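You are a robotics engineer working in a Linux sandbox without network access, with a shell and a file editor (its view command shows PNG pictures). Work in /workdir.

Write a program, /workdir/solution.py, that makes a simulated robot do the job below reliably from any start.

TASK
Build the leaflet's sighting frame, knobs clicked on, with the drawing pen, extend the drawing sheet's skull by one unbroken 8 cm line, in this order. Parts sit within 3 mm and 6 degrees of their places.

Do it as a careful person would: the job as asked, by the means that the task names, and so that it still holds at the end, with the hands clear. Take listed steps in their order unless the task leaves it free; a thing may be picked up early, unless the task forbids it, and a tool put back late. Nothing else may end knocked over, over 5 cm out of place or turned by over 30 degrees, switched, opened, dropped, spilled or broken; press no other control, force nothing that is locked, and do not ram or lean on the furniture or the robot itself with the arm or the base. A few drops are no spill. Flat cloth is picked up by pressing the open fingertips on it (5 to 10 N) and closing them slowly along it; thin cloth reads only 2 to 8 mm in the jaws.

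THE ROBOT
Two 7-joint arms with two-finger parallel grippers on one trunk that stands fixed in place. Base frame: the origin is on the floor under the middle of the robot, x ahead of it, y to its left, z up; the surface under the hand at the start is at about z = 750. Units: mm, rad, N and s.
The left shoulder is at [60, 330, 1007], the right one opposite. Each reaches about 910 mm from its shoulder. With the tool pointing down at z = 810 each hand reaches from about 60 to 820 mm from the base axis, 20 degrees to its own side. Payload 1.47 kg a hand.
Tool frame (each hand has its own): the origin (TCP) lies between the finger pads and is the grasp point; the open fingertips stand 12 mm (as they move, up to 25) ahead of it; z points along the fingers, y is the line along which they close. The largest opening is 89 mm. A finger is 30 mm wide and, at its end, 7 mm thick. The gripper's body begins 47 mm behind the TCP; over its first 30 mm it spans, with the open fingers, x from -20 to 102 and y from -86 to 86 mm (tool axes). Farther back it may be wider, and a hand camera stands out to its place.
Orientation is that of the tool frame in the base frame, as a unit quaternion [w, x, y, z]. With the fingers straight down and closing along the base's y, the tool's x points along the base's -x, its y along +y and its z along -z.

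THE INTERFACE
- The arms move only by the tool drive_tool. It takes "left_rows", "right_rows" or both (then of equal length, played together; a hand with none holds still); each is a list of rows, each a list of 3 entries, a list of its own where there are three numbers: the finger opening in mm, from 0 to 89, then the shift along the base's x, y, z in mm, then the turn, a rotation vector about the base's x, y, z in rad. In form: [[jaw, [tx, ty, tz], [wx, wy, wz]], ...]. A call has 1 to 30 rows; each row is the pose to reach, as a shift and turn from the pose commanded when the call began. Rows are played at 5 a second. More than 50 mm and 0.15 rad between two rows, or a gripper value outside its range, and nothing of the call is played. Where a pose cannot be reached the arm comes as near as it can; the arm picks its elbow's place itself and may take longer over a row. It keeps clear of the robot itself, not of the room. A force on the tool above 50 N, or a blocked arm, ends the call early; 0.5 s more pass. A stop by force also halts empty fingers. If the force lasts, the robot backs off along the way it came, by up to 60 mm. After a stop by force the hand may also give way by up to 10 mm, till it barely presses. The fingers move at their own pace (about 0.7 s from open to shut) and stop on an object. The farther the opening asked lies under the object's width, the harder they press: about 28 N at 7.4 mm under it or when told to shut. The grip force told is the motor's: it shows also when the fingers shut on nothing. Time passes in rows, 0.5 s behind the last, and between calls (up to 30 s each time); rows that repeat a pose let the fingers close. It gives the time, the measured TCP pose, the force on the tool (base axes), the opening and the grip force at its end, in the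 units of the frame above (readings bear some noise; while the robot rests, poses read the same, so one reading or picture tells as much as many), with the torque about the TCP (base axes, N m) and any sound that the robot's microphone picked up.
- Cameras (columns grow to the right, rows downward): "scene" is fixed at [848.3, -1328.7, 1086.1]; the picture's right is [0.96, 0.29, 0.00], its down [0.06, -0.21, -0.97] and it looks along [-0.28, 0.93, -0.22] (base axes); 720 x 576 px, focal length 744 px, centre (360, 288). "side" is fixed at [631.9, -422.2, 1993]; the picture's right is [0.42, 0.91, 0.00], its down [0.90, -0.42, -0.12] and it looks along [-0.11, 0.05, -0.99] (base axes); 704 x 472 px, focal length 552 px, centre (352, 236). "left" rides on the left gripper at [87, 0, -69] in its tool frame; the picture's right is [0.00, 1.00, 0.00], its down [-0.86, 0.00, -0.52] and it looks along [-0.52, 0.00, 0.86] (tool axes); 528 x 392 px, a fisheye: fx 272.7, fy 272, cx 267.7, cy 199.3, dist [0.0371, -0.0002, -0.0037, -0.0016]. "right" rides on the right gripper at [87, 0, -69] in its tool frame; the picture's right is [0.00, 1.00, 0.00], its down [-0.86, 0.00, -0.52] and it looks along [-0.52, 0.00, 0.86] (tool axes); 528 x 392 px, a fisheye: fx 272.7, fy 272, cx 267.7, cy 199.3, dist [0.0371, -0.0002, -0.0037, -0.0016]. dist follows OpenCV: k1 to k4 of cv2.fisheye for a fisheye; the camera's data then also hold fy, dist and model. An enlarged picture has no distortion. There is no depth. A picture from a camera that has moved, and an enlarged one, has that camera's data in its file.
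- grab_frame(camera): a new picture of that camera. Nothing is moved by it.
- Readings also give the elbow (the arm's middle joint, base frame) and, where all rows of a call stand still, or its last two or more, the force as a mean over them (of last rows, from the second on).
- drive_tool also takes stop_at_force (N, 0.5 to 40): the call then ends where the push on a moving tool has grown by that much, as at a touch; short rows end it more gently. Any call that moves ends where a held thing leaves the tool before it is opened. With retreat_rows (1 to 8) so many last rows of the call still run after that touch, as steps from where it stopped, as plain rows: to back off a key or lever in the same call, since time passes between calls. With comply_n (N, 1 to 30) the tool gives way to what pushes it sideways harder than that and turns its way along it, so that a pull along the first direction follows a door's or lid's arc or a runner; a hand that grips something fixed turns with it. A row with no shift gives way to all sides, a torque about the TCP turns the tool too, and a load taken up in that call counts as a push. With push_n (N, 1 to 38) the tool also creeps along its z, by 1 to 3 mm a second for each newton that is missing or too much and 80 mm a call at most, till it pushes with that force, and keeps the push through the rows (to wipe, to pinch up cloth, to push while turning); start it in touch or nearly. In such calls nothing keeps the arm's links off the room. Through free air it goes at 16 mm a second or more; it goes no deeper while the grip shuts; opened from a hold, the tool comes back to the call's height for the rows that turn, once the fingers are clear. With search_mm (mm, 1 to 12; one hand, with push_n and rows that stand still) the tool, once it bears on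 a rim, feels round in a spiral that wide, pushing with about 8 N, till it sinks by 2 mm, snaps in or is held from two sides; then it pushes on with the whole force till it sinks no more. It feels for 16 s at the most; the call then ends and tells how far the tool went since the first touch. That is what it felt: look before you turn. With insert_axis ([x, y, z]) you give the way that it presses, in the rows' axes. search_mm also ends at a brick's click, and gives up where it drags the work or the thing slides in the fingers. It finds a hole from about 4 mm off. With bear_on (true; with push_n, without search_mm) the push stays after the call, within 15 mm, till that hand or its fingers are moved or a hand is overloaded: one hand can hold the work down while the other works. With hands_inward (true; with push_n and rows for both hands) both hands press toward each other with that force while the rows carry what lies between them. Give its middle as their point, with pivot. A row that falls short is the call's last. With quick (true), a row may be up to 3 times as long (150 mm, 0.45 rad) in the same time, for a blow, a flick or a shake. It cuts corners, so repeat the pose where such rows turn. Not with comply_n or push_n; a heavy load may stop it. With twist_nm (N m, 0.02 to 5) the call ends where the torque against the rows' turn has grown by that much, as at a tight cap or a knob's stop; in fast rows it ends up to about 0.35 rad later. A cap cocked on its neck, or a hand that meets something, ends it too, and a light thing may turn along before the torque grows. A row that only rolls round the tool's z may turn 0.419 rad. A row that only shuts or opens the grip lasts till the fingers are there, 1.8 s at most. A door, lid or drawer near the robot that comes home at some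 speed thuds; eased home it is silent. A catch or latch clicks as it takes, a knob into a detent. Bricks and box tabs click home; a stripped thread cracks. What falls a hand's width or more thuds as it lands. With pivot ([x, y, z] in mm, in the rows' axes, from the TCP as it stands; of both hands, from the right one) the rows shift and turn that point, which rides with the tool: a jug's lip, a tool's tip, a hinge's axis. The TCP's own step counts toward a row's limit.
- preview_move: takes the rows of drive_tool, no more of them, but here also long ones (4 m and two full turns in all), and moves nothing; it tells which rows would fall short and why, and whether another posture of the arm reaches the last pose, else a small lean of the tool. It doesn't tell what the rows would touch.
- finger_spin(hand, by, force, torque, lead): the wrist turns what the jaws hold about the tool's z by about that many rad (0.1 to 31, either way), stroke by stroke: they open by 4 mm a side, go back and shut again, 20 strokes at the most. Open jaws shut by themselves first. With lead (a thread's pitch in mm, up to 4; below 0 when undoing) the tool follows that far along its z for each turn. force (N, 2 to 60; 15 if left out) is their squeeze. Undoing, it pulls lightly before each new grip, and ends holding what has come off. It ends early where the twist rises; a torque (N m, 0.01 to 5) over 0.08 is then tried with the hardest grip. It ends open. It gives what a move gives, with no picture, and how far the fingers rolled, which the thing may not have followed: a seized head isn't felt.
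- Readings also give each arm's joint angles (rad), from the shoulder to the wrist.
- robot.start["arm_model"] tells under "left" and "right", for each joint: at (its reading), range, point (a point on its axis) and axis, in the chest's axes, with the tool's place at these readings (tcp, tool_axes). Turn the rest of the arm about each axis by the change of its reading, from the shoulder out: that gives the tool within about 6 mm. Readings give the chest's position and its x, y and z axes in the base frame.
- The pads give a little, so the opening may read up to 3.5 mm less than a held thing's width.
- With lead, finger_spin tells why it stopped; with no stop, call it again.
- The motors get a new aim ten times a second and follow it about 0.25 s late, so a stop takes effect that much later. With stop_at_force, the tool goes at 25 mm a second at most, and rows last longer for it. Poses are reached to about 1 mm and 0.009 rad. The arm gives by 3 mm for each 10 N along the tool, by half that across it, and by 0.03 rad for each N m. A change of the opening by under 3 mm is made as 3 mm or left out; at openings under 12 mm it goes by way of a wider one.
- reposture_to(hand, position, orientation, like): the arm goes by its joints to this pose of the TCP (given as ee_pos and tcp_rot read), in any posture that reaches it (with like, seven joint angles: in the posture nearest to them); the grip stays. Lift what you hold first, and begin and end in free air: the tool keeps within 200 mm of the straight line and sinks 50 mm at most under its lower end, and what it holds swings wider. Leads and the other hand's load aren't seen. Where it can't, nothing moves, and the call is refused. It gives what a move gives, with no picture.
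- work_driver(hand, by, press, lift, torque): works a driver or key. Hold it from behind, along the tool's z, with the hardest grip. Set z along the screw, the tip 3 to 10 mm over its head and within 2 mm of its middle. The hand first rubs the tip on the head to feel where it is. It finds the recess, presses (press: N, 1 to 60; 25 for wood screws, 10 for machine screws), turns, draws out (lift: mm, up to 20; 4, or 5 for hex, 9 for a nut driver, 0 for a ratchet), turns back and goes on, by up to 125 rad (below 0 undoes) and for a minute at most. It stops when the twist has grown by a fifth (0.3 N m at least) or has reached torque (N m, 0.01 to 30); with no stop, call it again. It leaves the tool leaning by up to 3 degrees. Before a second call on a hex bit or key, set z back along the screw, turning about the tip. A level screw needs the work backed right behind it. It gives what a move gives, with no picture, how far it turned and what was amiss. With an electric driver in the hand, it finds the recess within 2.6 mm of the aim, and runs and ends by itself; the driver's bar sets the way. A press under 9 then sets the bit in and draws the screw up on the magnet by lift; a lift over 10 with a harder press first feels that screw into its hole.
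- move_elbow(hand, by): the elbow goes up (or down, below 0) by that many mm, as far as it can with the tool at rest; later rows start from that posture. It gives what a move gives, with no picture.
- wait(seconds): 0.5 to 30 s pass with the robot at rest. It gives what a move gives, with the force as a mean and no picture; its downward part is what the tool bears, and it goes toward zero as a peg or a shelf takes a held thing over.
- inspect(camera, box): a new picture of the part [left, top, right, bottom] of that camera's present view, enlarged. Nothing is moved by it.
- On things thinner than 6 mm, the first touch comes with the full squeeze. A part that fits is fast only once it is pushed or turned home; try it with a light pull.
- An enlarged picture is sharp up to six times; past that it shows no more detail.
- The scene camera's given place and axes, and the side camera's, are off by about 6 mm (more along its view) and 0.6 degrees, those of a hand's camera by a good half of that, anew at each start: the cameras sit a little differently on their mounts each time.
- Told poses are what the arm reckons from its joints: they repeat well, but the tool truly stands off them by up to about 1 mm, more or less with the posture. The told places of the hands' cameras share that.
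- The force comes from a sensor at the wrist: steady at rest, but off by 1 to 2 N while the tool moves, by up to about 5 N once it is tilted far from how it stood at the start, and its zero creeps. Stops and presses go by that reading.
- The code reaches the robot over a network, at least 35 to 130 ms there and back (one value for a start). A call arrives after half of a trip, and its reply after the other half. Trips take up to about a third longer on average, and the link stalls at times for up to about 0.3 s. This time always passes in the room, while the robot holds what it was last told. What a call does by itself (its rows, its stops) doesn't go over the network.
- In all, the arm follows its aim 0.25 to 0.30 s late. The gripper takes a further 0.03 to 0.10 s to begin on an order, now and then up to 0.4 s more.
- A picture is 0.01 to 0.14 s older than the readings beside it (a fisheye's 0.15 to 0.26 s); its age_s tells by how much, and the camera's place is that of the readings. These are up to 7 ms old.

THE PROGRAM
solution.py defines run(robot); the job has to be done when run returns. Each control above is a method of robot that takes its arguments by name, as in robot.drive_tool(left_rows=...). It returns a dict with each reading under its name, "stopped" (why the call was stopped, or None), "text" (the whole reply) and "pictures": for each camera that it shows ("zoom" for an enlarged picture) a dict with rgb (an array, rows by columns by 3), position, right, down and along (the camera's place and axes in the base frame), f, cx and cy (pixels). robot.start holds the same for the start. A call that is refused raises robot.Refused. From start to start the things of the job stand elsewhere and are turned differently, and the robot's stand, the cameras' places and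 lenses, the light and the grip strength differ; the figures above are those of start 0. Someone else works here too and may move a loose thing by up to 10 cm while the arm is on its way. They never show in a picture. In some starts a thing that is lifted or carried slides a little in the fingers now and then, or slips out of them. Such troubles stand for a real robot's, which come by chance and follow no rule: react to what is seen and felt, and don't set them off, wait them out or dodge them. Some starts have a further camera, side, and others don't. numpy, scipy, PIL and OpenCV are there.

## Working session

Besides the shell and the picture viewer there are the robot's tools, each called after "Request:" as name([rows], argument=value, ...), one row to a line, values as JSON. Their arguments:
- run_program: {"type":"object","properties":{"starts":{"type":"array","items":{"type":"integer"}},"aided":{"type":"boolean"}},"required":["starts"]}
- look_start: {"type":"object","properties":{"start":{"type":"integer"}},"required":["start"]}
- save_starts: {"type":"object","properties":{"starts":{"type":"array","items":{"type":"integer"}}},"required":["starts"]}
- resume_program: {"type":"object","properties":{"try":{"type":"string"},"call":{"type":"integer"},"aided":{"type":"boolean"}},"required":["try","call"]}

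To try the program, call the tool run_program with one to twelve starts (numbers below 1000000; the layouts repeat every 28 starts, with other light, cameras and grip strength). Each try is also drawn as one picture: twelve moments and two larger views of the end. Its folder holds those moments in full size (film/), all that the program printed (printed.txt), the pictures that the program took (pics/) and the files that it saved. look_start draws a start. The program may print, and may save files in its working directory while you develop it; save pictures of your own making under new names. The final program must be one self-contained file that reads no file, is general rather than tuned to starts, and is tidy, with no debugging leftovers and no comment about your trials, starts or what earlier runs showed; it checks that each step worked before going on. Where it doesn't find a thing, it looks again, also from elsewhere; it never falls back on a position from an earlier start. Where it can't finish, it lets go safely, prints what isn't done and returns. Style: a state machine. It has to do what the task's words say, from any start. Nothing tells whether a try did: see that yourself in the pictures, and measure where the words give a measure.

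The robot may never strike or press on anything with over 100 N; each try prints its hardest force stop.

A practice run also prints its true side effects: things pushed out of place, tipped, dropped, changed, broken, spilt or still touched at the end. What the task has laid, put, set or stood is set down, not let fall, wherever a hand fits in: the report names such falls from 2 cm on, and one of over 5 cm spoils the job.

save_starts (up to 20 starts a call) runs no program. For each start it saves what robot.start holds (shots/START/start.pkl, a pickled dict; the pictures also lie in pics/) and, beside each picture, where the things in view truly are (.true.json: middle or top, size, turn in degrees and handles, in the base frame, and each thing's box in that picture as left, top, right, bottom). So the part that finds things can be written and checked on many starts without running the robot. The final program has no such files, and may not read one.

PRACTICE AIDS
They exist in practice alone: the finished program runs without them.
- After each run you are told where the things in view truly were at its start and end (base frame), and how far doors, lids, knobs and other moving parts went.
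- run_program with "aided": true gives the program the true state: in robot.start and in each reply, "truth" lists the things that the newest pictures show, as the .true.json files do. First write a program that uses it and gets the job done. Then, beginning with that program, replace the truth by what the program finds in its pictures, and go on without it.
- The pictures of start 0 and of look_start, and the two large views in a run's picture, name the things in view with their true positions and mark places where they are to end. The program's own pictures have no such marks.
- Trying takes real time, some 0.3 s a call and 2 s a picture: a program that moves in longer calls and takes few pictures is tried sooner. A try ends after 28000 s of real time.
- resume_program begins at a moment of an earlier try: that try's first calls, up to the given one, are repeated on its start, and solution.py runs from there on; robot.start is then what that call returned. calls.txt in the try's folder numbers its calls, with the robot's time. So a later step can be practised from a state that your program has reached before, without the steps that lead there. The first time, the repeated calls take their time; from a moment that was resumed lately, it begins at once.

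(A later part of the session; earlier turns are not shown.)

```bash
cd /workdir && cat src/f_arm.py src/g_bench.py
```

```text
# ---------------------------------------------------------------------------- arms

class ArmModel:
    """Kinematics of one arm, for postures with the elbow up and the third joint at zero."""

    FREE = [0, 1, 3, 4, 5, 6]
    STRAIGHT_ELBOW = 0.4

    def __init__(self, start, side):
        told = start['arm_model'][side]
        chest = np.eye(4)
        chest[:3, :3], chest[:3, 3] = np.transpose(start['chest axes']), start['chest position']
        self.rest, self.limits = np.array(told['at']), np.array(told['range'])
        self.points = apply(chest, told['point'])
        self.axes = unit(np.array(told['axis']) @ chest[:3, :3].T)
        turn = Rotation.from_matrix(np.transpose(told['tool_axes'])).as_rotvec()
        self.tool = chest @ pose(told['tcp'], turn)

    def forward(self, joints):
        """The tool's pose, and a point on each joint's axis with its direction."""
        turns = Rotation.from_rotvec(self.axes * (joints - self.rest)[:, None]).as_matrix()
        T, step, points, axes = np.eye(4), np.eye(4), [], []
        for turn, point, axis in zip(turns, self.points, self.axes):
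            points.append(apply(T, point))
            axes.append(T[:3, :3] @ axis)
            step[:3, :3], step[:3, 3] = turn, point - turn @ point
            T = T @ step
        return T @ self.tool, np.array(points), np.array(axes)

    def solve(self, T):
        """Joint angles for a tool pose; None where it is out of reach, or takes the wrist near the other shoulder."""
        out = T[:3, 3] - self.points[0]
        joints = np.array([self.axes[0, 2] * np.arctan2(out[1], out[0]), 0.2, 0, 1.6, 0, 1.3, 0])
        now, _, axes = self.forward(joints)
        joints[6] = turn_between(now, T) @ axes[6]
        for _ in range(25):
            now, points, axes = self.forward(joints)
            miss = np.r_[(T[:3, 3] - now[:3, 3]) / 300, turn_between(now, T)]
            if np.abs(miss).max() < 1e-3:
                joints[6] = wrap(joints[6])
                apart = norm(points[4, :2] * (1, -1) - self.points[0, :2])
                return joints if self.margin(joints) > 0 and apart > 250 else None
            slope = np.vstack([np.cross(axes, now[:3, 3] - points).T / 300, axes.T])[:, self.FREE]
            step = np.linalg.solve(slope.T @ slope + 1e-3 * np.eye(6), slope.T @ miss)
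            joints[self.FREE] += step * min(1.0, 0.5 / np.abs(step).max())
        return None

    def solids(self, joints, opening):
        """The hand, wrist and forearm in a posture."""
        T, points, _ = self.forward(joints)
        return [*T @ hand_solids(opening), beam(points[3], points[4], 55, 60), beam(points[4], points[6], 55, 60)]

    def margin(self, joints):
        """How far, in rad, a posture is from joint limits and from a straight elbow or wrist."""
        return min((joints - self.limits[:, 0]).min(), (self.limits[:, 1] - joints).min(),
                   joints[3] - self.STRAIGHT_ELBOW - 0.2, abs(joints[5]) + 0.02)


class Arm:
    """One arm with its gripper and hand camera."""

    def __init__(self, robot, side):
        self.robot, self.side = robot, side
        self.model = ArmModel(robot.start, side)
        self.reply = robot.start
        self.aim = self.tool
        self.jaw = self.opening
        self.lens = robot.start['pictures'][side]
        self.told_mount = inverse(self.model.tool) @ camera_pose(self.lens)
        self.mount = self.told_mount
        self.settled = True
        self.sounds = ''
        self.part = None            # what the jaws hold
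        self.held = None            # its pose in the tool frame

    def _read(self, name):
        return np.array(self.reply[f'{self.side}_{name}'], float)

    @property
    def tool(self):
        w, x, y, z = self._read('tcp_rot')
        return pose(self._read('ee_pos'), Rotation.from_quat([x, y, z, w]).as_rotvec())

    @property
    def joints(self):
        return self._read('joint angles')

    @property
    def force(self):
        return self._read('contact_force')

    @property
    def opening(self):
        return float(self._read('gripper_width'))

    @property
    def shoulder(self):
        return self.model.points[0]

    def load(self):
        """The solids that the hand carries, in the tool frame."""
        return [self.held @ box for box in self.part.solids] if self.part else []

    def hang(self):
        """How far under the TCP the load may hang once it has slid and swung."""
        return norm(corners(self.part, self.held)).max() + 30 if self.part else 1.0

    def solids(self):
        """The arm and its load where they are."""
        return [*self.model.solids(self.joints, self.opening), *(self.tool @ box for box in self.load())]

    def screens(self):
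        """What the held part hides from the camera."""
        return [(self.tool @ self.held, self.part.shape)] if self.part else []

    def _call(self, control, aim, **arguments):
        """Run a control; returns whether it was stopped or fell short."""
        self.reply = getattr(self.robot, control)(**arguments)
        self.settled = False
        self.sounds += self.reply.get('heard') or ''
        aim = self.tool if aim is None else aim
        short = any('out of reach' in name for name in self.reply) and norm((self.tool - aim)[:3, 3]) > 2
        stopped = bool(self.reply['stopped'] or short)
        self.aim = self.tool if stopped else aim
        if self.part and self.opening < 1.5:
            raise Trouble(f'the {self.part.name} slipped out of the fingers')
        return stopped

    def follow(self, poses, **options):
        """Drive through the poses, one to a row."""
        rows = [[float(self.jaw), (T[:3, 3] - self.aim[:3, 3]).tolist(),
                 turn_between(self.aim, T).tolist()] for T in poses]
        aim = None if 'push_n' in options or 'comply_n' in options else poses[-1]
        return self._call('drive_tool', aim, **{f'{self.side}_rows': rows}, **options)

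    def move(self, T, step=30.0, **options):
        """Go straight to a pose, at `step` mm to a row or as near to that as one call allows."""
        shift, turn = T[:3, 3] - self.aim[:3, 3], turn_between(self.aim, T)
        n = int(np.clip(np.ceil(max(norm(shift) / step, norm(turn) / 0.1)), 1, 30))
        start = self.aim
        return self.follow([pose(start[:3, 3] + shift * k / n, turn * k / n) @ shifted(start, -start[:3, 3])
                            for k in range(1, n + 1)], **options)

    def go(self, T, **options):
        """Like move, but with no call where the hand is there already."""
        return self.move(T, **options) if norm((T - self.aim)[:3, 3]) > 1 else None

    def swing(self, start, end):
        """Follow the tool's way from one posture to another, in legs that each end in its posture."""
        postures = np.linspace(start, end, 200)
        poses = [self.model.forward(joints)[0] for joints in postures]
        rows = np.cumsum([max(norm((b - a)[:3, 3]) / 36, norm(turn_between(a, b)) / 0.11)
                          for a, b in zip(poses, poses[1:])])
        marks = 1 + np.flatnonzero(np.diff(rows.astype(int), append=-1))
        for leg in np.array_split(marks, 1 + len(marks) // 10):
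            stopped = self.follow([poses[k] for k in leg]) or self.reposture(postures[leg[-1]])
            if stopped:
                return stopped
        return None

    def reposture(self, joints):
        """Bring the elbow back to where the posture has it, with the tool in its place."""
        if np.abs(self.joints - joints).max() < 0.15:
            return None
        x, y, z, w = Rotation.from_matrix(self.aim[:3, :3]).as_quat().tolist()
        try:
            return self._call('reposture_to', self.aim, hand=self.side, position=self.aim[:3, 3].tolist(),
                              orientation=[w, x, y, z], like=joints.tolist())
        except self.robot.Refused:
            return None

    def set_jaw(self, opening):
        self.jaw = opening
        return self.follow([self.aim] * 2)

    def rest(self):
        """Let the arm come to rest; the force is then read as a mean."""
        return self._call('wait', self.aim, seconds=0.5)

    def _shot(self, picture):
        tool = camera_pose(picture) @ inverse(self.told_mount)
        return Shot(picture, tool @ self.mount, tool, self.opening)

    def _settle(self):
        if not self.settled:
            time.sleep(0.35)
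            self.settled = True

    def look(self):
        self._settle()
        return self._shot(self.robot.grab_frame(camera=self.side)['pictures'][self.side])

    def zoom(self, points, margin=10.0):
        """An enlarged picture of these points with `margin` mm round them; None if out of view."""
        view = Shot(self.lens, self.tool @ self.mount, self.tool, self.opening)
        points = np.atleast_2d(points)
        pixels = view.project(points)
        spare = (margin * self.lens['f'] / norm(points - view.eye))[:, None]
        low = np.maximum((pixels - spare).min(0), 0)
        high = np.minimum((pixels + spare).max(0), view.size)
        if np.any(high - low < 4):
            return None
        half = np.minimum(max(44, (high - low).max() / 2), view.size / 2)
        middle = np.clip((low + high) / 2, half, view.size - half)
        self._settle()
        box = np.rint(np.r_[middle - half, middle + half]).astype(int).tolist()
        return self._shot(self.robot.inspect(camera=self.side, box=box)['pictures']['zoom'])

    def calibrate(self):
        """Find how the camera sits on the hand from its view of the open fingers."""
        outline, views = finger_outline(self.opening), []
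        for side in (-1, 1):
            finger = [(x, side * (self.opening / 2 + 3), z) for x, z in ((16, 11), (-15, -18))]
            shot = self.zoom(apply(self.tool, finger), 8)
            views.append((Shot(shot.picture, self.told_mount, np.eye(4), shot.opening), outline))
        found = fit_shape(views, np.eye(4), [5, 5, 5, 0.012, 0.012, 0.012], frame=self.told_mount)
        if found.support < 0.7:
            return False
        self.mount = inverse(found.pose) @ self.told_mount
        return True


# ---------------------------------------------------------------------------- the bench

class Bench:
    """Where everything on the table is believed to be."""

    def __init__(self):
        self.table = Thing('table', None, [upright(1500, 1500, 30)], flat(0, 0, TABLE_Z - 30))
        self.shoulders = Thing('shoulders', None, [flat(60, y, 0) @ upright(70, 70, 330) for y in (-330, 330)],
                               flat(0, 0, TABLE_Z))
        self.board = Thing('board', plate_shape(180, 115, 18), board_solids())
        self.base = Thing('base', base_shape(), [upright(100, 75, 22)])
        self.leaflet = Thing('leaflet', leaflet_shape(), [
            upright(210, 97, 3), beam((0, -96, 0), (0, 40, 268), 16, 212), solid((-160, -40, 0), (160, 97, 200))])
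        self.helper = Thing('helping hand', None, [])
        self.pen = drawing_pen()
        self.parts = [*kit(), self.pen]

    def things(self, *but):
        fixtures = self.table, self.shoulders, self.board, self.base, self.leaflet, self.helper
        return [thing for thing in (*fixtures, *self.parts) if thing.pose is not None and thing not in but]

    def obstacles(self, *but):
        return np.array([thing.pose @ box for thing in self.things(*but) for box in thing.solids])

    def screens(self, *but):
        """The things that may hide something from a camera."""
        return [(thing.pose, thing.shape) for thing in self.things(*but) if thing.shape]

    def covers(self, plate, point):
        return np.all(np.abs(apply(inverse(plate.pose), point)[:2]) < np.diag(plate.solids[0])[:2])

    def level(self, point):
        """The height of the table, board or base at a point."""
        return TABLE_Z + max([0, *(2 * plate.solids[0][2, 2] for plate in (self.board, self.base)
                                   if self.covers(plate, point))])

    def riders(self, plate):
        return [part for part in self.parts
                if part.pose is not None and plate.pose is not None and self.covers(plate, part.pose[:3, 3])]

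    def move(self, plate, T):
        """Note where a large thing is, together with the parts that are on it."""
        for part in self.riders(plate):
            part.pose = T @ inverse(plate.pose) @ part.pose
        plate.pose = T

    def backing(self, plate, T, shot, screens):
        """How well a picture shows a large thing in the pose T, together with the parts that are on it."""
        group = [(T @ inverse(plate.pose) @ thing.pose, thing.shape) for thing in (plate, *self.riders(plate))]
        return np.mean([fit_shape([(shot, shape)], P, JUST_PLACED, others=screens + group[:k] + group[k + 1:]).support
                        for k, (P, shape) in enumerate(group)])

    def seat(self, part):
        return self.base.pose @ pose(part.seat)

    def known_places(self, part):
        """The poses that a part has in its place on the board, and on its way down to its seat."""
        heights = np.arange(0, part.entry + 10, 12)
        return [self.board.pose @ pose(part.slot), *(raised(self.seat(part), dz) for dz in heights)] if part.slot else []

    def free_spots(self, part, near):
        """Points of the bare table, well apart and with room round them, the roomiest and nearest first."""
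        others, found = self.obstacles(part, self.table), []
        spots = [np.array([x, y, TABLE_Z]) for x in TABLE_FRONT + np.arange(60, 241, 30) for y in range(-420, 621, 40)]
        rooms = [(spot, gaps(pose(spot) @ upright(part.size, part.size, 150), others).min()) for spot in spots]
        for spot, room in sorted(rooms, key=lambda pair: norm(pair[0] - near[:3, 3]) - 8 * pair[1]):
            if room > 15 and all(norm(spot - other) > 100 for other in found):
                found.append(spot)
        return found


def corners(thing, T=None):
    return apply(thing.pose if T is None else T, thing.lattice((-1, 1)))


def pivot(part, T):
    """A level frame in the middle of a part that is in the pose T."""
    return pose(apply(T, part.middle))


def both_ends(part, T):
    """A part's pose, and its pose upside down if that looks the same; a round one is spun so that y lies level."""
    poses = [T, T @ pose(2 * part.middle, (np.pi, 0, 0))][:1 + part.flips]
    return [P @ pose(turn=UP * np.arctan2(-P[2, 1], -P[2, 0]) * (part.turns == ROUND)) for P in poses]


def is_near(part, T, distance):
    """Whether a part is in the pose T, give or take its symmetry, `distance` and 5 degrees."""
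    apart = min((inverse(T) @ P for P in both_ends(part, part.pose)), key=lean_of)
    twist = 0 if part.turns == ROUND else wrap(yaw_of(apart), 2 * np.pi / part.turns)
    offset = (apply(apart, part.middle) - part.middle) * (1, 1, 0.75)
    return norm(offset) < distance and max(lean_of(apart), abs(twist)) < np.radians(5)


def swung_poses(shot, part, tool, T):
    """Poses between the pads in which a picture from the side may show a part that was held in the pose T."""
    plane = tool @ pose((0, 0, 12), (-np.pi / 2 * np.sign(apply(inverse(tool), shot.eye)[1]), 0, 0))
    back, pads = inverse(plane), plane @ solid((-14, -12, -1), (14, 14, 1))
    rest = shifted(back @ T, -apply(back @ T, part.middle) * (1, 1, 0))
    view = Shot(shot.picture, back @ shot.camera, back @ shot.tool, shot.opening)
    search = OutlineSearch(view, part, 0 * UP, part.size + 12, min(1.5, part.size / 30))
    poses = (plane @ P for _, P in search.best(rest, np.arange(0, 2 * np.pi, min(0.2, 3 / part.size)), 100))
    return [P for P in poses if gaps(P @ np.array(part.solids), pads).min() < 0][:12]


def fit_held(side, own, part, T):
    """Fit a held part, last seen in the pose T, to a picture from the side and one from its own hand."""
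    fingers, fits = [(own.tool, finger_blocks(own.opening))], []
    for guess in [*swung_poses(side, part, own.tool, T), *(raised(T, -slide) for slide in (0, 5, 10))]:
        frame = shifted(own.tool, apply(guess, part.middle) - own.tool[:3, 3])
        fit = fit_shape([(side, part.shape), (own, part.edge_on or part.shape)], guess, SWUNG, frame, fingers)
        fits.append(Fit(min(both_ends(part, fit.pose), key=lean_of), fit.support, fit.weakest, 2 * fit.in_view,
                        tone_of([side, own], part, fit.pose, fingers)))
    return max(fits, key=lambda fit: fit.evidence)


SEARCH_REACH = 150.0


def set_on(part, T, point):
    """A part, turned as in the pose T, with its middle over a point and its underside level with it."""
    return shifted(T, point - [*apply(T, part.middle)[:2], apply(T, part.shape.points)[:, 2].min()])


def outline_guesses(shot, part, spot, reach, bench):
    """Poses round a spot of the table in which a picture may show a part, the likeliest first."""
    cell = min(1.5, (reach + part.size) / 60)
    search, found = OutlineSearch(shot, part, spot + 9 * UP, reach, cell), []
    for rest in (*part.rests, *part.leans):
        rest = set_on(part, rest, 0 * UP)
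        tiles = 1 if corners(part, rest)[:, 2].max() * reach < 5000 else 3
        step = 7 if part.turns == ROUND and abs(rest[2, 2]) > 0.99 else min(0.3, 5 / part.size)
        for score, T in search.best(rest, np.arange(0, 2 * np.pi, step), 3, tiles):
            ray = apply(T, part.middle) - shot.eye
            floors = {bench.level(apply(T, part.middle)), min(map(bench.level, corners(part, T)))}
            found += [(score, shifted(T, ray / ray[2] * (floor - TABLE_Z - 9))) for floor in floors]
    return [T for _, T in sorted(found, key=lambda guess: -guess[0])]


def tone_of(shots, part, T, others):
    """How well the pictures show a part's colour where it would be in the pose T."""
    core = apply(T, part.lattice((-0.5, 0, 0.5)))
    seen = [shot.sample(shot.project(core)[None])[0][shot.sees(core, others)] for shot in shots]
    return np.mean([likeness(np.median(colours, 0), part.colour) for colours in seen if len(colours)] or [0])


def fit_loose(shots, part, T, bench):
    """Fit a part that may rest anyhow, from a guess that is least sure along the first picture's view."""
    middle = apply(T, part.middle)
    frame = pose(middle, np.pi * unit(UP + unit(shots[0].eye - middle)))
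    others = bench.screens(bench.board, bench.base)
    fit = fit_shape([(shot, part.shape) for shot in shots], T, ANYHOW, frame, others)
    fit.tone = tone_of(shots, part, fit.pose, others)
    return fit


def guess_poses(shots, part, spot, reach, bench, hints):
    """The poses, round a spot of the table or near one of the hints, in which two pictures best show a part."""
    fits = [fit_loose(order, part, T, bench) for order in (shots, shots[::-1])
            for T in outline_guesses(order[0], part, spot, reach, bench)[:20]]
    fits = [fit for fit in fits if gaps(pivot(part, fit.pose) @ upright(1, 1, 1), bench.obstacles()).min() > 0
            and gaps(fit.pose @ np.array(part.solids), bench.obstacles()).min() > -9]
    fits += [fit_loose(shots, part, T, bench) for T in hints]
    distinct = []
    for fit in sorted(fits, key=lambda fit: -fit.evidence):
        if all(norm(apply(fit.pose, part.middle) - apply(other.pose, part.middle)) > 15 for other in distinct):
            distinct.append(fit)
    return distinct


def settled(part, T, bench):
    """A fitted pose, right way up; where it is about to stand or lie on a top, made to do just that."""
    T = min(both_ends(part, T), key=lean_of)
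    middle = apply(T, part.middle)
    if lean_of(T) < max(2 / part.size, np.radians(part.rights + 1)):
        T = flat(*middle - part.middle, yaw_of(T))
    lowest = min(apply(T, part.shape.points), key=lambda point: point[2] - bench.level(point))
    gap = lowest[2] - bench.level(lowest)
    return raised(T, -gap) if abs(gap) < 2.5 else T


def square(centre, half):
    return centre + half * np.array([(1, 1, 0), (1, -1, 0), (-1, 1, 0), (-1, -1, 0)])


def best_fit(shots, shape, guesses, prior, others=()):
    fits = [fit_shape([(shot, shape) for shot in shots], T, prior, others=others) for T in guesses]
    return max(fits, key=lambda fit: fit.support)
```

```bash
cd /workdir && sed -n 288,320p src/j_job.py && cat src/h_plan.py
```

```text
        if self.witness is self.arm and not self.holds_still(close_up):
            raise Trouble(f'the {self.part.name} has slid in the jaws')

    def let_go(self, rise):
        arm, part = self.arm, self.part
        part.pose, arm.part, self.misses = arm.tool @ arm.held, None, 0
        arm.set_jaw(self.way.width + TIGHT_PLAY)
        arm.move(raised(arm.aim, rise), 20)

    def lay(self):
        """Set the held part down at the end of its way."""
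        arm, part, end = self.arm, self.part, self.way.end
        self.travel(arm, raised(end @ inverse(arm.held), 35))
        self.check_hold()
        goal = end @ inverse(arm.held)
        arm.move(raised(goal, 25))
        arm.move(raised(goal, -6), 5, stop_at_force=3)
        if (arm.tool - goal)[2, 3] > 20:
            raise Trouble(f'something is in the way of the {part.name}')
        self.let_go(RISE)
        part.pose = settled(part, end, self.bench)
        self.setbacks += 1
        return self.check if part is self.bench.pen and self.drawn else self.choose

    # ------------------------------------------------------------------ detours

    def drag(self):
        """Draw the part into the open under the closed fingertips."""
        arm, part, way = self.arm, self.part, self.way
        touch, stroke = part.pose @ way.grip, (way.end - way.starts[0])[:3, 3]
        arm.set_jaw(0)
        arm.move(raised(touch, 10))
        arm.move(raised(touch, -6), 2, stop_at_force=2)
# ---------------------------------------------------------------------------- planning

JAW_PLAY = 14.0         # how much wider than a part the jaws open to take it
TIGHT_PLAY = 8.0        # the same for a part that lies, and for letting go
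WIDE_OPEN = 88.0
HOVER = 22.0            # how far over the frame a part is held while it is lined up
RISE = 70.0             # how far over a part the hand stops to look at it
STAND_OFF = 40.0        # how much of the way from there goes along the fingers
PITCHES = (0.0, 0.15, -0.15, 0.35, -0.35, 0.6, -0.6, 0.85, -0.85, 1.1, -1.1)
MEETING_POINTS = [(400, 0, 960), (400, 130, 900), (380, -110, 990)]


def over(T):
    """Where the hand stops to look before it goes to T."""
    return raised(backed(T, STAND_OFF), RISE - STAND_OFF)


def strain(arm, T, rise, opening, obstacles):
    """How awkward it is to get between T and `rise` over it; infinite if impossible."""
    hand = T @ hand_solids(opening)
    if T[2, 2] > 0.3 or gaps(hand, obstacles).min() < 0.5:
        return np.inf
    postures = []
    for dz in (rise, 0):
        postures.append(arm.model.solve(raised(T, dz)))
        if postures[-1] is None:
            return np.inf
    path = [flat(0, 0, dz) @ hand for dz in np.arange(15, rise + 15, 15)]
    path += [P @ hand_solids(opening) for P in (backed(T, STAND_OFF), over(T)) if rise and T[2, 2] > -0.99]
    room = gaps(np.concatenate([*path, arm.model.solids(postures[-1], opening)]), obstacles)
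    if room.min() < 0.5:
        return np.inf
    return (2 * np.exp(-room / 8).sum() + 3 * np.exp(-min(map(arm.model.margin, postures)) / 0.15)
            + 0.03 * norm(turn_between(arm.aim, T)))


def turned_poses(T, turns):
    return [T @ pose(turn=UP * 2 * np.pi * k / turns) for k in range(turns)]


def easiest(arm, poses, grip, rise, opening, obstacles):
    """Of several poses of a part, the one that is easiest to come down to, with its strain."""
    strains = [(T, strain(arm, T @ grip, rise, opening, obstacles)) for T in poses]
    return min(strains, key=lambda pair: pair[1], default=(None, np.inf))


def outlook(arm, point, distance, obstacles, slant=0 * UP, bearing=(0.1, 0, 0)):
    """A tool pose from which the camera looks down at a point, or None.

    `slant` moves the camera off the vertical; `bearing` turns the point off the picture's middle.
    """
    inward = unit((arm.shoulder - point) * (1, 1, 0))
    for lean in np.arange(0, 1.3, 0.25):
        back = unit(UP + slant + lean * inward)
        camera = pose(point + distance * back, np.pi * unit(UP + back)) @ pose(turn=(np.pi, 0, 0))
        poses = [T @ inverse(pose(turn=bearing)) for T in turned_poses(camera, 8)]
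        T, cost = easiest(arm, poses, inverse(arm.mount), 0, WIDE_OPEN, obstacles)
        if cost < 1.5:
            return T @ inverse(arm.mount)
    return None


def two_outlooks(arm, points, distance, bench, slant):
    """Tool poses that show points from two sides, with little in the way; none if there are no two."""
    centre, obstacles = points.mean(0), bench.obstacles()
    goals = [outlook(arm, centre, distance, obstacles, slant + side) for side in (0 * UP, *0.5 * circle(6))]

    def back(T):
        return unit((T @ arm.mount)[:3, 3] - centre)

    def hidden(T):
        eye = centre + distance * back(T)
        shares = [shape.hides(apply(inverse(P), points), apply(inverse(P), eye)) for P, shape in bench.screens()]
        return np.any(shares, axis=0).mean() + 0.3 * norm(back(T) - unit(UP + slant))

    goals = sorted((T for T in goals if T is not None), key=hidden)
    return next(([goals[0], T] for T in goals[1:] if norm(back(T) - back(goals[0])) > 0.3), [])


def within_reach(arm, T):
    """The posture for T, drawn toward the shoulder as far as it takes to be reached."""
    inward = unit((arm.shoulder - T[:3, 3]) * (1, 1, 0))
    postures = (arm.model.solve(shifted(T, distance * inward)) for distance in range(0, 200, 20))
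    return next((joints for joints in postures if joints is not None), None)


def find_route(arm, goal, obstacles):
    """Two postures: the hand goes straight to the first, by the joints to the second, then straight to the goal.

    Where it can, it leaves room for its load to slide and swing down.
    """
    carried = np.array([*hand_solids(max(arm.opening, arm.jaw)), *arm.load()])

    def straight_is_clear(end, posture, room):
        via = arm.model.forward(posture)[0]
        steps = np.linspace(end, via, 2 + int(norm((via - end)[:3, 3]) / 15))
        needed = np.minimum(gaps(end @ carried, obstacles) - 1, room)
        return np.all(gaps([T @ carried for T in steps], obstacles) >= needed)

    def swept(posture, hang):
        T = arm.model.forward(posture)[0]
        return [*arm.model.solids(posture, 0)[-2:], *T @ carried, pose(T[:3, 3]) @ upright(10, 10, -hang)]

    heights = np.arange(min(arm.aim[2, 3], goal[2, 3]), 1250, 20)
    for room, hang, back, z in product((8, 0), (arm.hang(), 1), (0, 100), heights):
        vias = (backed(T, back) for T in (arm.aim, goal))
        first, second = (within_reach(arm, at_height(T, max(z, T[2, 3]))) for T in vias)
        first = arm.joints if first is None else first
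        if (second is not None and gaps([swept(q, hang) for q in np.linspace(first, second, 40)], obstacles).min() > 20
                and straight_is_clear(arm.aim, first, room) and straight_is_clear(goal, second, room)):
            return first, second
    raise Blocked(f'there is no free way for the {arm.side} arm')


# ---------------------------------------------------------------------------- choosing a grip

@dataclass
class Way:
    """How a part gets from where it is to where it goes next."""
    starts: list                    # its equivalent poses; once an arm is chosen, the best alone
    grip: np.ndarray                # the tool in its frame
    width: float
    play: float
    cost: float
    arm: Arm = None
    end: np.ndarray = None
    purpose: str = 'lay'            # or 'seat', 'present', 'drag' or 'draw'


def stands(T):
    return lean_of(T) < 0.35


def standing_picks(part, T):
    return [Way(turned_poses(P, part.turns), grip, part.width, JAW_PLAY, 0.1 * rank)
            for P in both_ends(part, T) if stands(P) for rank, grip in enumerate(part.grips)]


def low_grip(point, depth, width, yaw, pitch, roll):
    """A tool pose with `point` between the pads, whose lowest corners reach `depth` under it."""
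    slope = abs(np.sin(pitch))
    aside = max(0.0, 15 - depth / (2 * slope + 1e-6))
    behind = (depth - (16 - aside) * slope) / np.cos(pitch)
    return hand_down(point, yaw, pitch, roll) @ pose((np.sign(pitch) * aside, 0, behind - fingertip(width)))


def grips_across(part, T, hold, side, pitch):
    """Picks across a part in the pose T at one of its holds, the deepest and squarest first."""
    half, axes = np.diag(part.solids[0])[:3], T[:3, :3].T
    across, upward = sorted(np.delete([0, 1, 2], np.argmax(half + UP)), key=lambda k: abs(axes[k, 2]) + half[k] // 30)
    across, rolls = (1, (0.0, 0.08, -0.08, 0.15, -0.15)) if part.turns == ROUND else (across, (0.0,))
    closing, width = side * axes[across], 2 * half[across]
    starts = turned_poses(T, part.turns) if abs(T[2, 2]) > 0.999 else [T]
    for share, roll in product((1.0, 0.75, 0.5), rolls):
        depth = share * (min(half[upward], 10) - 1.2 - abs(roll) * (width / 2 + TIGHT_PLAY / 2 + 7.5))
        tool = low_grip(apply(T, hold), depth, width, np.arctan2(-closing[0], closing[1]), pitch,
                        roll + np.arcsin(closing[2]))
        if depth > 1.4:
            yield Way(starts, inverse(T) @ tool, width, TIGHT_PLAY, 1.5 - share + 0.8 * abs(pitch) + 5 * abs(roll))


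def loose_picks(part, T, obstacles):
    """For each hold and slant of the hand, the best pick that is clear of the part's own shape and of obstacles."""
    def is_clear(way):
        hand = way.grip @ hand_solids(way.width + way.play)
        return gaps(hand, part.solids).min() > 0.5 and any(gaps(P @ hand, obstacles).min() > 0.5 for P in way.starts)

    found = []
    for P, (rank, hold), side, pitch in product(both_ends(part, T), enumerate(part.holds), (1, -1), PITCHES):
        way = next(filter(is_clear, grips_across(part, P, hold, side, pitch)), None)
        if way and (P[2, 2] > -0.5 or not part.flips):
            found.append(replace(way, cost=way.cost + 0.2 * rank))
    return found


def reachable(ways, arms, obstacles):
    """The picks that an arm can make, the easiest first.  The first arm is preferred."""
    found = []
    for (rank, arm), way in product(enumerate(arms), ways):
        start, cost = easiest(arm, way.starts, way.grip, RISE, way.width + way.play, obstacles)
        if cost < np.inf:
            found.append(replace(way, starts=[start], arm=arm, cost=way.cost + cost + 0.3 * rank))
    return sorted(found, key=lambda way: way.cost)


def best_way(ways, ends, rise, obstacles, purpose='lay'):
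    """Of the reachable picks, the best that also reaches one of the poses `ends`; else None."""
    best = None
    for way in ways:
        if best and way.cost > best.cost - 0.3:
            break
        shut = way.grip @ hand_solids(way.width)
        open_ends = [T for T in ends if gaps(T @ shut, obstacles).min() > 0]
        end, cost = easiest(way.arm, open_ends, way.grip, rise, way.width + TIGHT_PLAY, obstacles)
        if way.cost + cost < (best.cost if best else np.inf):
            best = replace(way, end=end, cost=way.cost + cost, purpose=purpose)
    return best


def poses_on(spots, part, rests):
    """A part over each of the spots in each of the rests, turned all ways."""
    return [flat(*spot, yaw) @ set_on(part, rest, 0 * UP)
            for spot in spots for rest in rests for yaw in np.arange(8) * np.pi / 4]


def level_rests(part):
    return [T for rest in part.rests for T in turned_poses(rest, 1 if part.turns == ROUND else 2)]


class Planner:
    """Finds the next way for a part of the frame.  Its plans take reachable picks and give a way or None."""

    def __init__(self, bench, part, T, arms):
        self.bench, self.part, self.pose, self.both = bench, part, T, arms
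        self.arms = [arm for arm in arms if not arm.part]
        self.around = bench.obstacles(part)                     # in the way of taking it
        self.obstacles = bench.obstacles(part, bench.helper)    # and of putting it down

    def seats_from(self, T):
        return self.to_seat(reachable(standing_picks(self.part, T), self.both, self.obstacles))

    @cached_property
    def spots(self):
        """Free spots of the table from which the part, once it stands there, can be seated."""
        return [spot for spot in self.bench.free_spots(self.part, self.pose)[:7] if self.seats_from(pose(spot))][:4]

    @cached_property
    def on_base(self):
        """The poses in which it can stand on the base, before the frame, and be seated from there."""
        bench, part = self.bench, self.part
        T = bench.base.pose @ pose((0, -30, 22))
        is_free = gaps(T @ np.array(part.solids), bench.obstacles(part, bench.base)).min() > 15
        return turned_poses(T, part.turns) if is_free and self.seats_from(T) else []

    def way(self):
        """A way to the part's seat; else one that stands it up; else one to where that can be done."""
        part, T = self.part, self.pose
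        return (self.to_seat(reachable(standing_picks(part, T), self.arms, self.around)) or self.onward(T)
                or self.to_lie(self.picks(T)))

    def way_from(self, hold, keep):
        """A way on for a held part: to its seat if the hold is one to `keep`, else to where it is taken anew."""
        plans = [self.to_seat, self.to_stand, self.to_other_hand, self.to_lie][0 if keep else 1:]
        return next(filter(None, (plan([hold]) for plan in plans)), None)

    def picks(self, T):
        ways = standing_picks(self.part, T) + loose_picks(self.part, T, self.around)
        return reachable(ways, self.arms, self.around)

    def onward(self, T):
        ways = self.picks(T)
        if stands(T):
            return self.to_seat(ways) or self.to_stand(ways) or self.to_other_hand(ways)
        if self.part.rights:
            return self.to_stand(ways) or self.to_seat(ways)
        return self.to_seat(ways) or self.to_other_hand(ways) or self.to_stand(ways)

    def to_seat(self, ways):
        seats = turned_poses(raised(self.bench.seat(self.part), self.part.fall), self.part.turns)
        return best_way(ways, seats, lift_off(self.part), self.obstacles, 'seat')

    def to_stand(self, ways):
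        """Stand the part on the bare table, or else on the base, unless it is too thin for that."""
        if not self.part.rests:
            return None
        on_table = poses_on(self.spots, self.part, tipped({0, self.part.rights}))
        return best_way(ways, on_table, RISE, self.obstacles) or best_way(ways, self.on_base, RISE, self.obstacles)

    def to_other_hand(self, ways):
        """Hold the part up, upright, for the other hand to take it on from there."""
        part, ends = self.part, poses_on(MEETING_POINTS, self.part, [STANDING])
        takes = [T @ grip @ hand_solids(part.width + JAW_PLAY)
                 for T in turned_poses(STANDING, part.turns) for grip in part.grips]
        ways = [way for way in ways if self.bench.helper.pose is None and any(
            gaps(way.grip @ hand_solids(way.width + way.play), take).min() > 2 for take in takes)]
        for plan, way in product((self.to_seat, self.to_stand), ways[:12]):
            giver, taker, opening = way.arm, self.both[way.arm is self.both[0]], way.width + TIGHT_PLAY
            costs = [sum(strain(giver, backed(T @ way.grip, back), 0, opening, self.obstacles) for back in (0, 90))
                     for T in ends]
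            for T in [ends[k] for k in np.argsort(costs)[:6] if costs[k] < 3]:
                around = np.array([*self.obstacles, *giver.model.solids(giver.model.solve(T @ way.grip), opening + 4)])
                if plan(reachable(standing_picks(part, T), [taker], around)):
                    return replace(way, end=T, purpose='present')
        return None

    def to_lie(self, ways):
        """Lay the part on the bare table where it can be taken onward."""
        ends = poses_on(self.spots, self.part, level_rests(self.part))
        moves = (best_way(ways, [T], RISE, self.obstacles) for T in ends)
        return next((way for way in moves if way and self.onward(way.end)), None)


def over_bare_table(arm, bench):
    """A pose from which the hand can lower its load, however that hangs, onto the bare table; or None."""
    poses = [hand_down(spot + 50 * UP, yaw, pitch) for spot in bench.free_spots(arm.part, arm.tool)
             for yaw in np.arange(8) * np.pi / 4 for pitch in (0.0, 0.3, 0.6, 0.9)]
    costs = [strain(arm, T, arm.hang(), arm.opening + TIGHT_PLAY, bench.obstacles()) + 3 * T[2, 2] for T in poses]
    return raised(poses[np.argmin(costs)], arm.hang() - 30) if min(costs, default=np.inf) < np.inf else None


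def fingertips_on(point, heading):
    """Poses of the closed hand that touch a point with the fingertips' front edge, and how far they reach back."""
    yaw, tip = np.arctan2(heading[1], heading[0]), fingertip(0)
    level = [(hand_down(point - lead * heading + tip * UP, yaw + turn), 2 * lead)
             for turn, lead in ((0, 12), (np.pi, 12), (np.pi / 2, 5), (-np.pi / 2, 5))]
    leaning = [(hand_down(point, yaw + turn, pitch) @ pose((np.sign(pitch) * 15, 0, -tip)), 5)
               for turn in np.arange(8) * np.pi / 4 for pitch in (0.4, -0.4, 0.75)]
    return level + leaning


def plan_drag(bench, part, arms):
    """A stroke of the closed fingertips on top of a part that draws it into the open; None if there is none.

    A part that rolls falls behind the fingertips, which limits the stroke.
    """
    T, obstacles, ways = part.pose, bench.obstacles(part), []
    points = apply(T, part.lattice(np.linspace(-1, 1, 9)))
    foot = points[points[:, 2].argmin()]
    for heading, far in product(circle(16), (20, 42)):
        rooms = np.array([gaps(shifted(T, step * heading) @ np.array(part.solids), obstacles)
                          for step in np.linspace(0, far, 4)])
        ahead = foot + (far + 10) * heading
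        if np.any(rooms < np.minimum(rooms[0], 2) - 1) or bench.level(ahead) < bench.level(foot):
            continue
        crowding = 10 * np.exp(-rooms[-1] / 20).sum() + 40 * np.exp((TABLE_FRONT - ahead[0]) / 50) - far / 40
        rolls = (part.turns == ROUND) * norm(np.cross(T[:3, 2], heading))
        for hold in apply(T, part.holds[:3]):
            top = np.r_[hold[:2], points[norm(points[:, :2] - hold[:2]) < 18, 2].max() + 1]
            for tool, span in fingertips_on(top, heading):
                cost = crowding + max(0, rolls * far / 2 - span) / 4 + tool[2, 2]
                ways.append(Way([T], inverse(T) @ tool, 0, 0, cost, end=shifted(T, far * heading)))
    strokes = (best_way(reachable([way], arms, obstacles), [way.end], RISE, obstacles, 'drag')
               for way in sorted(ways, key=lambda way: way.cost))
    return next(filter(None, strokes), None)


def lift_off(part):
    """How far the hand rises from a part's seat to be clear of the frame."""
    return max(60, part.entry + HOVER - part.fall)


# ---------------------------------------------------------------------------- the line

LINE_LENGTH = 84.0      # the first few mm of it lie on the sketch


def plan_pen_way(bench, ways, home, write):
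    """Of the ways to hold the pen, one that can write with it, or else put it back at `home`."""
    obstacles = bench.obstacles(bench.pen)
    return (best_way(ways, turned_poses(flat(*home[:2, 3], SHEET_Z), 24 if write else 0), 30, obstacles, 'draw')
            or best_way(ways, turned_poses(raised(home, 2.4), 36), RISE, obstacles))


def plan_lines(sketch, view):
    """Lines that carry on from just inside a sketch's loose end over blank paper, the least bent first."""
    end, heading = loose_end(sketch)
    joint, lines = sketch[norm(sketch - end) < 5].mean(0), []
    for bend in sorted(np.arange(-1.2, 1.21, 0.2), key=abs):
        start, finish = joint + np.outer((-1.5, LINE_LENGTH - 1.5), apply(pose(turn=UP * bend), heading))
        crosses = norm(strip(start, finish, 10, 0.2)[::5, :1] - sketch[::4]).min() < 3
        if not crosses and not view.at(view.no_paper, strip(start, finish, -8, 8)).any():
            lines.append((start, finish))
    return lines


def plan_stroke(arm, lines, obstacles):
    """The best of the lines and the pen's pose at its start; None if none can be drawn.

    The pen is drawn nearly along the jaws' closing line: across it, it would swivel in the pads.
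    """
    grip, best, least = inverse(arm.held), None, np.inf
    for rank, (start, end) in enumerate(lines):
        for T in turned_poses(pose(start), 48):
            askew = norm(np.cross((T @ grip)[:3, 1], unit(end - start)))
            cost = 0.1 * rank + 4 * askew
            if askew < 0.4 and cost < least:
                cost += sum(strain(arm, shifted(T, way) @ grip, 30, arm.opening, obstacles) for way in (0, end - start))
                if cost < least:
                    best, least = ((start, end), T), cost
    return best
```

```bash
cd /workdir && cat dev/build.py dev/m_debug.py dev/h_skip.py dev/evd.py dev/vd.py
```

```text
import glob,sys,re
src=''.join(open(f).read() for f in sorted(glob.glob('/workdir/src/*.py')))
if sys.argv[1:]:
    job=src[src.index("class Job"):]; states=sorted(set(re.findall(r"self\.(\w+)(?=[\s,)\]}]|$)",job,re.M))&set(re.findall(r"\n    def (\w+)\(self\):",job))-{"arm","way","seat","goal","plan","report","place_to_put"})
    src+='\n_STATES=%r\n'%' '.join(states)
for f in sys.argv[1:]:
    if f[0]=='@':
        import pickle,base64,os
        run,call,*goto=f[1:].split(':'); dd=f'/workdir/runs/{run}'; dd=dd if os.path.isdir(dd) else sorted(glob.glob(dd+'*'))[0]
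        d=pickle.load(open(dd+'/log.pkl','rb')); snap=d['snaps'][int(call)][0]
        src+='\n_RESUMES=globals().get("_RESUMES",[])+[(%r,%r)]\n'%(base64.b64encode(pickle.dumps((d['start'],snap,int(call)))),goto and goto[0]); print('resume',os.path.basename(dd),call,pickle.loads(snap)['state'])
    elif '=' in f: src+='\n'+f+'\n'
    else: src+='\n'+open(f).read()
open('/workdir/solution.py','w').write(src.rstrip()+'\n')
compile(src,'solution.py','exec')


# ======== dev only: tracing
import pickle as _pk, traceback as _tb
import builtins as _b
_print=_b.print; _TR=open('trace.txt','w') if __name__!='solution' else None
def print(*a,**k): _print(*a,**k,file=_TR,flush=True)
_FITS=[]; _N=[0]; _JOB=[None]; _TRUTH={}
_fit0=fit_shape
def _r(v,n=1): return '['+' '.join(f'{x:.{n}f}' for x in np.ravel(v))+']'
def _name(shape):
    j=_JOB[0]
    for t in (j.bench.board,j.bench.base,j.bench.leaflet,*j.bench.parts,*[v for v in vars(j.bench).values() if isinstance(v,Thing)]):
        if t.shape is shape: return t.name
    return 'hand' if shape.on_hand else '?'
def fit_shape(views,guess,prior,frame=None,others=()):
    f=_fit0(views,guess,prior,frame,others)
    F=guess if frame is None else frame
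    d=inverse(F)@f.pose@inverse(guess)@F
    nm=_name(views[0][1])
    callers=[__import__('sys')._getframe(k).f_code.co_name for k in (1,2)]
    if 'fit_loose' in callers or 'fit_held' in callers: return f
    quiet='best_fit' in callers
    if not quiet: print(f'      fit#{len(_FITS)} {nm} s={f.support:.2f}/{f.in_view:.1f} d={_r(d[:3,3])} r={_r(1000*turn_between(np.eye(4),d),0)} at={_r(f.pose[:3,3])}')
    _FITS.append(dict(name=nm,state=getattr(_JOB[0],'_st',''),guess=guess,prior=prior,frame=frame,pose=f.pose,support=f.support,
        others=[(T,_name(s)) for T,s in others],shots=[getattr(s,'_id',None) for s,_ in views]))
    return f
_SHOTS=[]; _Q=[{}]
_shot0=Arm._shot
def _shot(self,picture):
    s=_shot0(self,picture); s._id=len(_SHOTS)
    _SHOTS.append(({**picture,'rgb':cv2.imencode('.png',np.asarray(picture['rgb'],np.uint8))[1]},s.camera,s.tool,s.opening,_N[0],getattr(_JOB[0],'_st','')))
    return s
Arm._shot=_shot
class _Spy:
    def __init__(s,r): s._r=r; s.start=r.start; s.Refused=r.Refused
    def __getattr__(s,name):
        fn=getattr(s._r,name)
        def call(**k):
            try: out=fn(**k)
            except Exception as e:
                print('    REFUSED',name,str(e)[:300]); raise
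            _N[0]+=1
            for t in out.get('truth',[]) or []: _TRUTH[(t['name'],tuple(t['centre']))]=(_N[0],t)
            if name not in('inspect','grab_frame'):
                sw=__import__('sys')._getframe(3).f_code.co_name in('swing','go','set_jaw') or __import__('sys')._getframe(4).f_code.co_name=='go'; sw=sw and not out['stopped'] and not out.get('heard')
                side=k.get('hand') or ('left' if 'left_rows' in k else 'right' if 'right_rows' in k else _JOB[0].arm.side)
                opt={a:b for a,b in k.items() if a not in('left_rows','right_rows','hand','position','orientation','like')}
                extra={a:b for a,b in out.items() if not a.startswith(('left','right','chest','stopped')) and a not in('text','pictures','stopped','time_s','truth')}
                rows=k.get(side+'_rows')
                what=f'{name[:5]} {side[0]}'+(f' n{len(rows)} j{rows[-1][0]:.0f} {_r(rows[-1][1])}' if rows else '')
                if not sw: print(f'    {_N[0]} t{out["time_s"]:.0f} {what} {opt or ""} -> {_r(out[side+"_ee_pos"])} F{_r(out[side+"_contact_force"])} w{out[side+"_gripper_width"]} g{out[side+"_gripper_force"]:.0f} {(out["stopped"] or "")[:110].replace('the force on the tool changed by as much as was asked','FORCE').split('; the comm')[0]} {extra or ""}')
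                if name=='reposture_to' and np.abs(_Q[0].get(side,0)-np.array(k['like'])).max()>0.7: print('      drift was',_r(_Q[0].get(side,0)-np.array(k['like']),2))
                _Q[0][side]=np.array(out[side+'_joint angles'])
                if name=='reposture_to' and np.abs(np.array(out[side+'_joint angles'])-k['like']).max()>0.25: print('      posture differs',_r(out[side+'_joint angles'],2),_r(k['like'],2))
            return out
        return call
def _true(name,c):
    nm={'post':'grooved post','knob':'post knob'}.get(name,name)
    ts=[t for n,t in _TRUTH.values() if t['name']==nm and n>_N[0]-8]
    t=min(ts,key=lambda t:norm(t['centre']-c),default=None)
    return f"true {t['centre']} tilt {t.get('tilt')}" if t else ''
_gp0=guess_poses
def guess_poses(shots,part,spot,reach,bench,hints):
    fits=_gp0(shots,part,spot,reach,bench,hints)
    for f in [f for k,f in enumerate(fits[:1 if reach<50 else 3]) if f.evidence>0.33 or reach<50]:
        c=apply(f.pose,part.middle)
        _FITS.append(dict(name=part.name,state='search',guess=f.pose,prior=ANYHOW,frame=None,pose=f.pose,support=f.support,others=[],shots=[s._id for s in shots]))
        print(f'      guess#{len(_FITS)-1} r{reach:.0f} ev={f.evidence:.2f} s={f.support:.2f} v={f.in_view:.1f} tone={f.tone:.2f} at={_r(c)} tilt={np.degrees(lean_of(f.pose)):.0f}',_true(part.name,c))
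    return fits
_fh0=fit_held
def fit_held(side,own,part,T):
    t0=time.process_time(); f=_fh0(side,own,part,T); c=apply(f.pose,part.middle)
    _FITS.append(dict(name=part.name,state='examine',guess=T,prior=SWUNG,frame=own.tool,pose=f.pose,support=f.support,others=[],shots=[side._id,own._id]))
    print(f'      examined#{len(_FITS)-1} s={f.support:.2f} v={f.in_view:.1f} tone={f.tone:.2f} moved={_r(c-apply(T,part.middle))} swing={np.degrees(turn_between(T,f.pose)@own.tool[:3,1]):.1f} at={_r(c)} tilt={np.degrees(lean_of(f.pose)):.1f} {time.process_time()-t0:.0f}s',_true(part.name,c))
    return f
_go0=Job.go_on
def _go(self):
    t0=time.process_time(); out=_go0(self); w=self.way
    print(f'      way on {out.__name__} {w.purpose} {w.arm.side} cost {w.cost:.1f} lean {lean_of(w.end@w.grip@pose(turn=(np.pi,0,0))):.2f} to {_r(w.end[:3,3],0)} {time.process_time()-t0:.0f}s'); return out
Job.go_on=_go
_plan0=Job.plan
def _plan(self):
    t0=time.process_time(); w=_plan0(self)
    if w: print(f'      way {w.purpose} {w.arm.side} cost {w.cost:.1f} lean {lean_of(w.starts[0]@w.grip@pose(turn=(np.pi,0,0))):.2f} from {_r(w.starts[0][:3,3],0)} tilt {np.degrees(lean_of(w.starts[0])):.0f} to {_r(w.end[:3,3],0)} {time.process_time()-t0:.0f}s')
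    return w
Job.plan=_plan
def _wrap(name):
    fn=getattr(Job,name)
    def w(self,*a,**k):
        self._st=name+' '+(self.part.name if self.part else '')
        print('  ==',self._st,'@%d'%_N[0]); _SNAPS.setdefault(_N[0],[]).append(_snap(self,name))
        try: return fn(self,*a,**k)
        except Trouble as e:
            print('  !! TROUBLE',e); _EV.append(f'{_N[0]}:{e}'); raise
    w.__name__=name
    setattr(Job,name,w)
_EV=[]; _SNAPS={}; _START=[None]
def _things(job): b=job.bench; return [b.board,b.base,b.leaflet,*b.parts,b.helper]
def _strip(r): return {k:({c:{a:b for a,b in p.items() if a!='rgb'} for c,p in v.items()} if k=='pictures' else v) for k,v in r.items() if k not in('text','truth')}
def _blank(start):
    for c in('left','right'): start['pictures'][c]['rgb']=np.zeros((392,528,3),np.uint8)
    return start
def _plain(job,v):
    if isinstance(v,Thing): return ('@thing',_things(job).index(v))
    if isinstance(v,Arm): return ('@arm',v.side)
    if isinstance(v,Way): return ('@way',{k:_plain(job,x) for k,x in vars(v).items()})
    if isinstance(v,list): return [_plain(job,x) for x in v]
    return v
def _rich(job,v):
    if isinstance(v,tuple) and v and isinstance(v[0],str) and v[0].startswith('@'):
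        if v[0]=='@thing': return _things(job)[v[1]]
        if v[0]=='@arm': return job._arms[v[1]]
        return Way(**{k:_rich(job,x) for k,x in v[1].items()})
    if isinstance(v,list): return [_rich(job,x) for x in v]
    return v
def _snap(job,state):
    return _pk.dumps(dict(state=state,job={k:_plain(job,v) for k,v in vars(job).items() if k not in('robot','bench','_arms') and not isinstance(v,TopView)},
        things=[{k:v for k,v in vars(t).items() if k in('pose','done','last_seen') or k=='solids' and t is job.bench.helper} for t in _things(job)],
        arms={a.side:{k:(_strip(v) if k=='reply' else _plain(job,v)) for k,v in vars(a).items() if k not in('robot','model','lens')} for a in job.arms}))
def _restore(job,d):
    job._arms={a.side:a for a in job.arms}
    for t,v in zip(_things(job),d['things']): vars(t).update(v)
    for side,v in d['arms'].items(): vars(job._arms[side]).update({k:_rich(job,x) for k,x in v.items()})
    vars(job).update({k:_rich(job,v) for k,v in d['job'].items()})
    first=Job.calibrate
    def once(self):
        Job.calibrate=first; return getattr(self,globals().get('_GOTO') or d['state'])
    Job.calibrate=once
import re as _re, inspect as _in
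for _n,_f in list(vars(Job).items()):
    if callable(_f) and _n in _STATES.split(): _wrap(_n)
def run(robot):
    spy=_Spy(robot)
    if '_RESUMES' in globals():
        import base64
        def off(r):
            arms=_pk.loads(_pk.loads(base64.b64decode(r[0]))[1])['arms']
            return sum(norm(np.subtract(a['reply'][s+'_ee_pos'],robot.start[s+'_ee_pos'])) for s,a in arms.items())
        r=min(_RESUMES,key=off)
        if off(r)<3 and robot.start['time_s']>0:
            globals().update(_RESUME=r[0],_GOTO=r[1]); spy.start,d,_N[0]=_pk.loads(base64.b64decode(_RESUME)); _blank(spy.start)
    _START[0]=_strip(spy.start); job=Job(spy); _JOB[0]=job
    if '_RESUME' in globals(): _restore(job,_pk.loads(d))
    if '_hook' in globals(): _hook(job)
    if '_UPTO' in globals():
        choose0=Job.choose; n0=sum(p.done for p in job.bench.parts)
        Job.choose=lambda self: None if sum(p.done for p in self.bench.parts)>=n0+_UPTO else choose0(self)
    try: job.run()
    except Trouble: pass
    except Exception: print(_tb.format_exc()[-900:]); _EV.append('CRASH '+_tb.format_exc()[-300:])
    finally:
        _pk.dump(dict(fits=_FITS,shots=_SHOTS,truth=_TRUTH,snaps=_SNAPS,start=_START[0]),open('log.pkl','wb'))
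        _TR.close(); _print('SUMMARY seated',sum(p.done for p in job.bench.parts),'calls',_N[0],'events',_EV)
def _hook(job):
    f0=Job.find_parts
    def f(self,*a):
        f0(self,*a)
        for p in self.bench.parts[:-1]: p.done=True
    Job.find_parts=f
    t0=Job.pen_tip
    def t(self):
        p=t0(self); print('      ** tip lag',_r(self.line[1]-p)); return p
    Job.pen_tip=t
# evd.py runs : the drawn lines
exec(open('/workdir/dev/core.py').read())
for d in sorted(x for r in sys.argv[1:] for x in glob.glob(f'/workdir/runs/{r}*')):
    run=os.path.basename(d)
    if not os.path.exists(d+'/log.pkl'): continue
    L=Log(run)
    for call,sn in L.d['snaps'].items():
        if pickle.loads(sn[0])['state']!='check_line': continue
        job,_=job_at(run,call); (s,e),=job.lines; a=job.arm; h=unit(e-s); out=''
        for i,r in enumerate(L.raw):
            if r[5].startswith('check_line') and call<=r[4]<call+25:
                sh=L.shot(i); v=InkView(sh,(s+e)/2,60,[(sh.tool@a.held,a.part.shape)]); p=v.follow(s,e)
                if p is None: out+=' hidden'; continue
                ink=v.ink>.1; lab=cv2.connectedComponents(cv2.dilate(ink.astype(np.uint8),disc(1)))[1]*ink
                near=v.grid[ink&(norm(v.grid-s[:2])<9)]; w=v.ink[ink&(norm(v.grid-s[:2])<9)]; blob=np.r_[near[cv2.GaussianBlur(v.ink,(0,0),1.5)[ink&(norm(v.grid-s[:2])<9)].argmax()],SHEET_Z]
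                out+=f' | short {(e-p)@h:.1f} aside {np.cross(h,p-s)[2]:.1f} darkest at {(blob-s)@h:.1f} {np.cross(h,blob-s)[2]:.1f} parts {len(set(lab[norm(v.grid-s[:2])<7]))-1}'
        print(run,a.side,'askew %.2f'%np.cross(a.tool[:3,1],h)[2],out,flush=True)
# vd.py runs : picture of the drawn lines, with the planned ends marked
exec(open('/workdir/dev/top.py').read().split("if __name__")[0])
ims=[]
for d in sorted(x for r in sys.argv[1:] for x in glob.glob(f'/workdir/runs/{r}*')):
    run=os.path.basename(d)
    if not os.path.exists(d+'/log.pkl'): continue
    L=Log(run); calls=[c for c,sn in L.d['snaps'].items() if pickle.loads(sn[0])['state']=='check_line']
    if not calls: continue
    job,_=job_at(run,calls[0]); (s,e),=job.lines; i=[i for i,r in enumerate(L.raw) if r[5].startswith('check_line')][-1]
    im=top(L.shot(i),*((s+e)/2)[:2],55,3.4,(s,e)); ImageDraw.Draw(im).text((100,350),run,fill=(255,0,255)); ims.append(im)
mont(ims,'/workdir/m.png',min(5,len(ims)) if len(ims)!=6 else 3)
```

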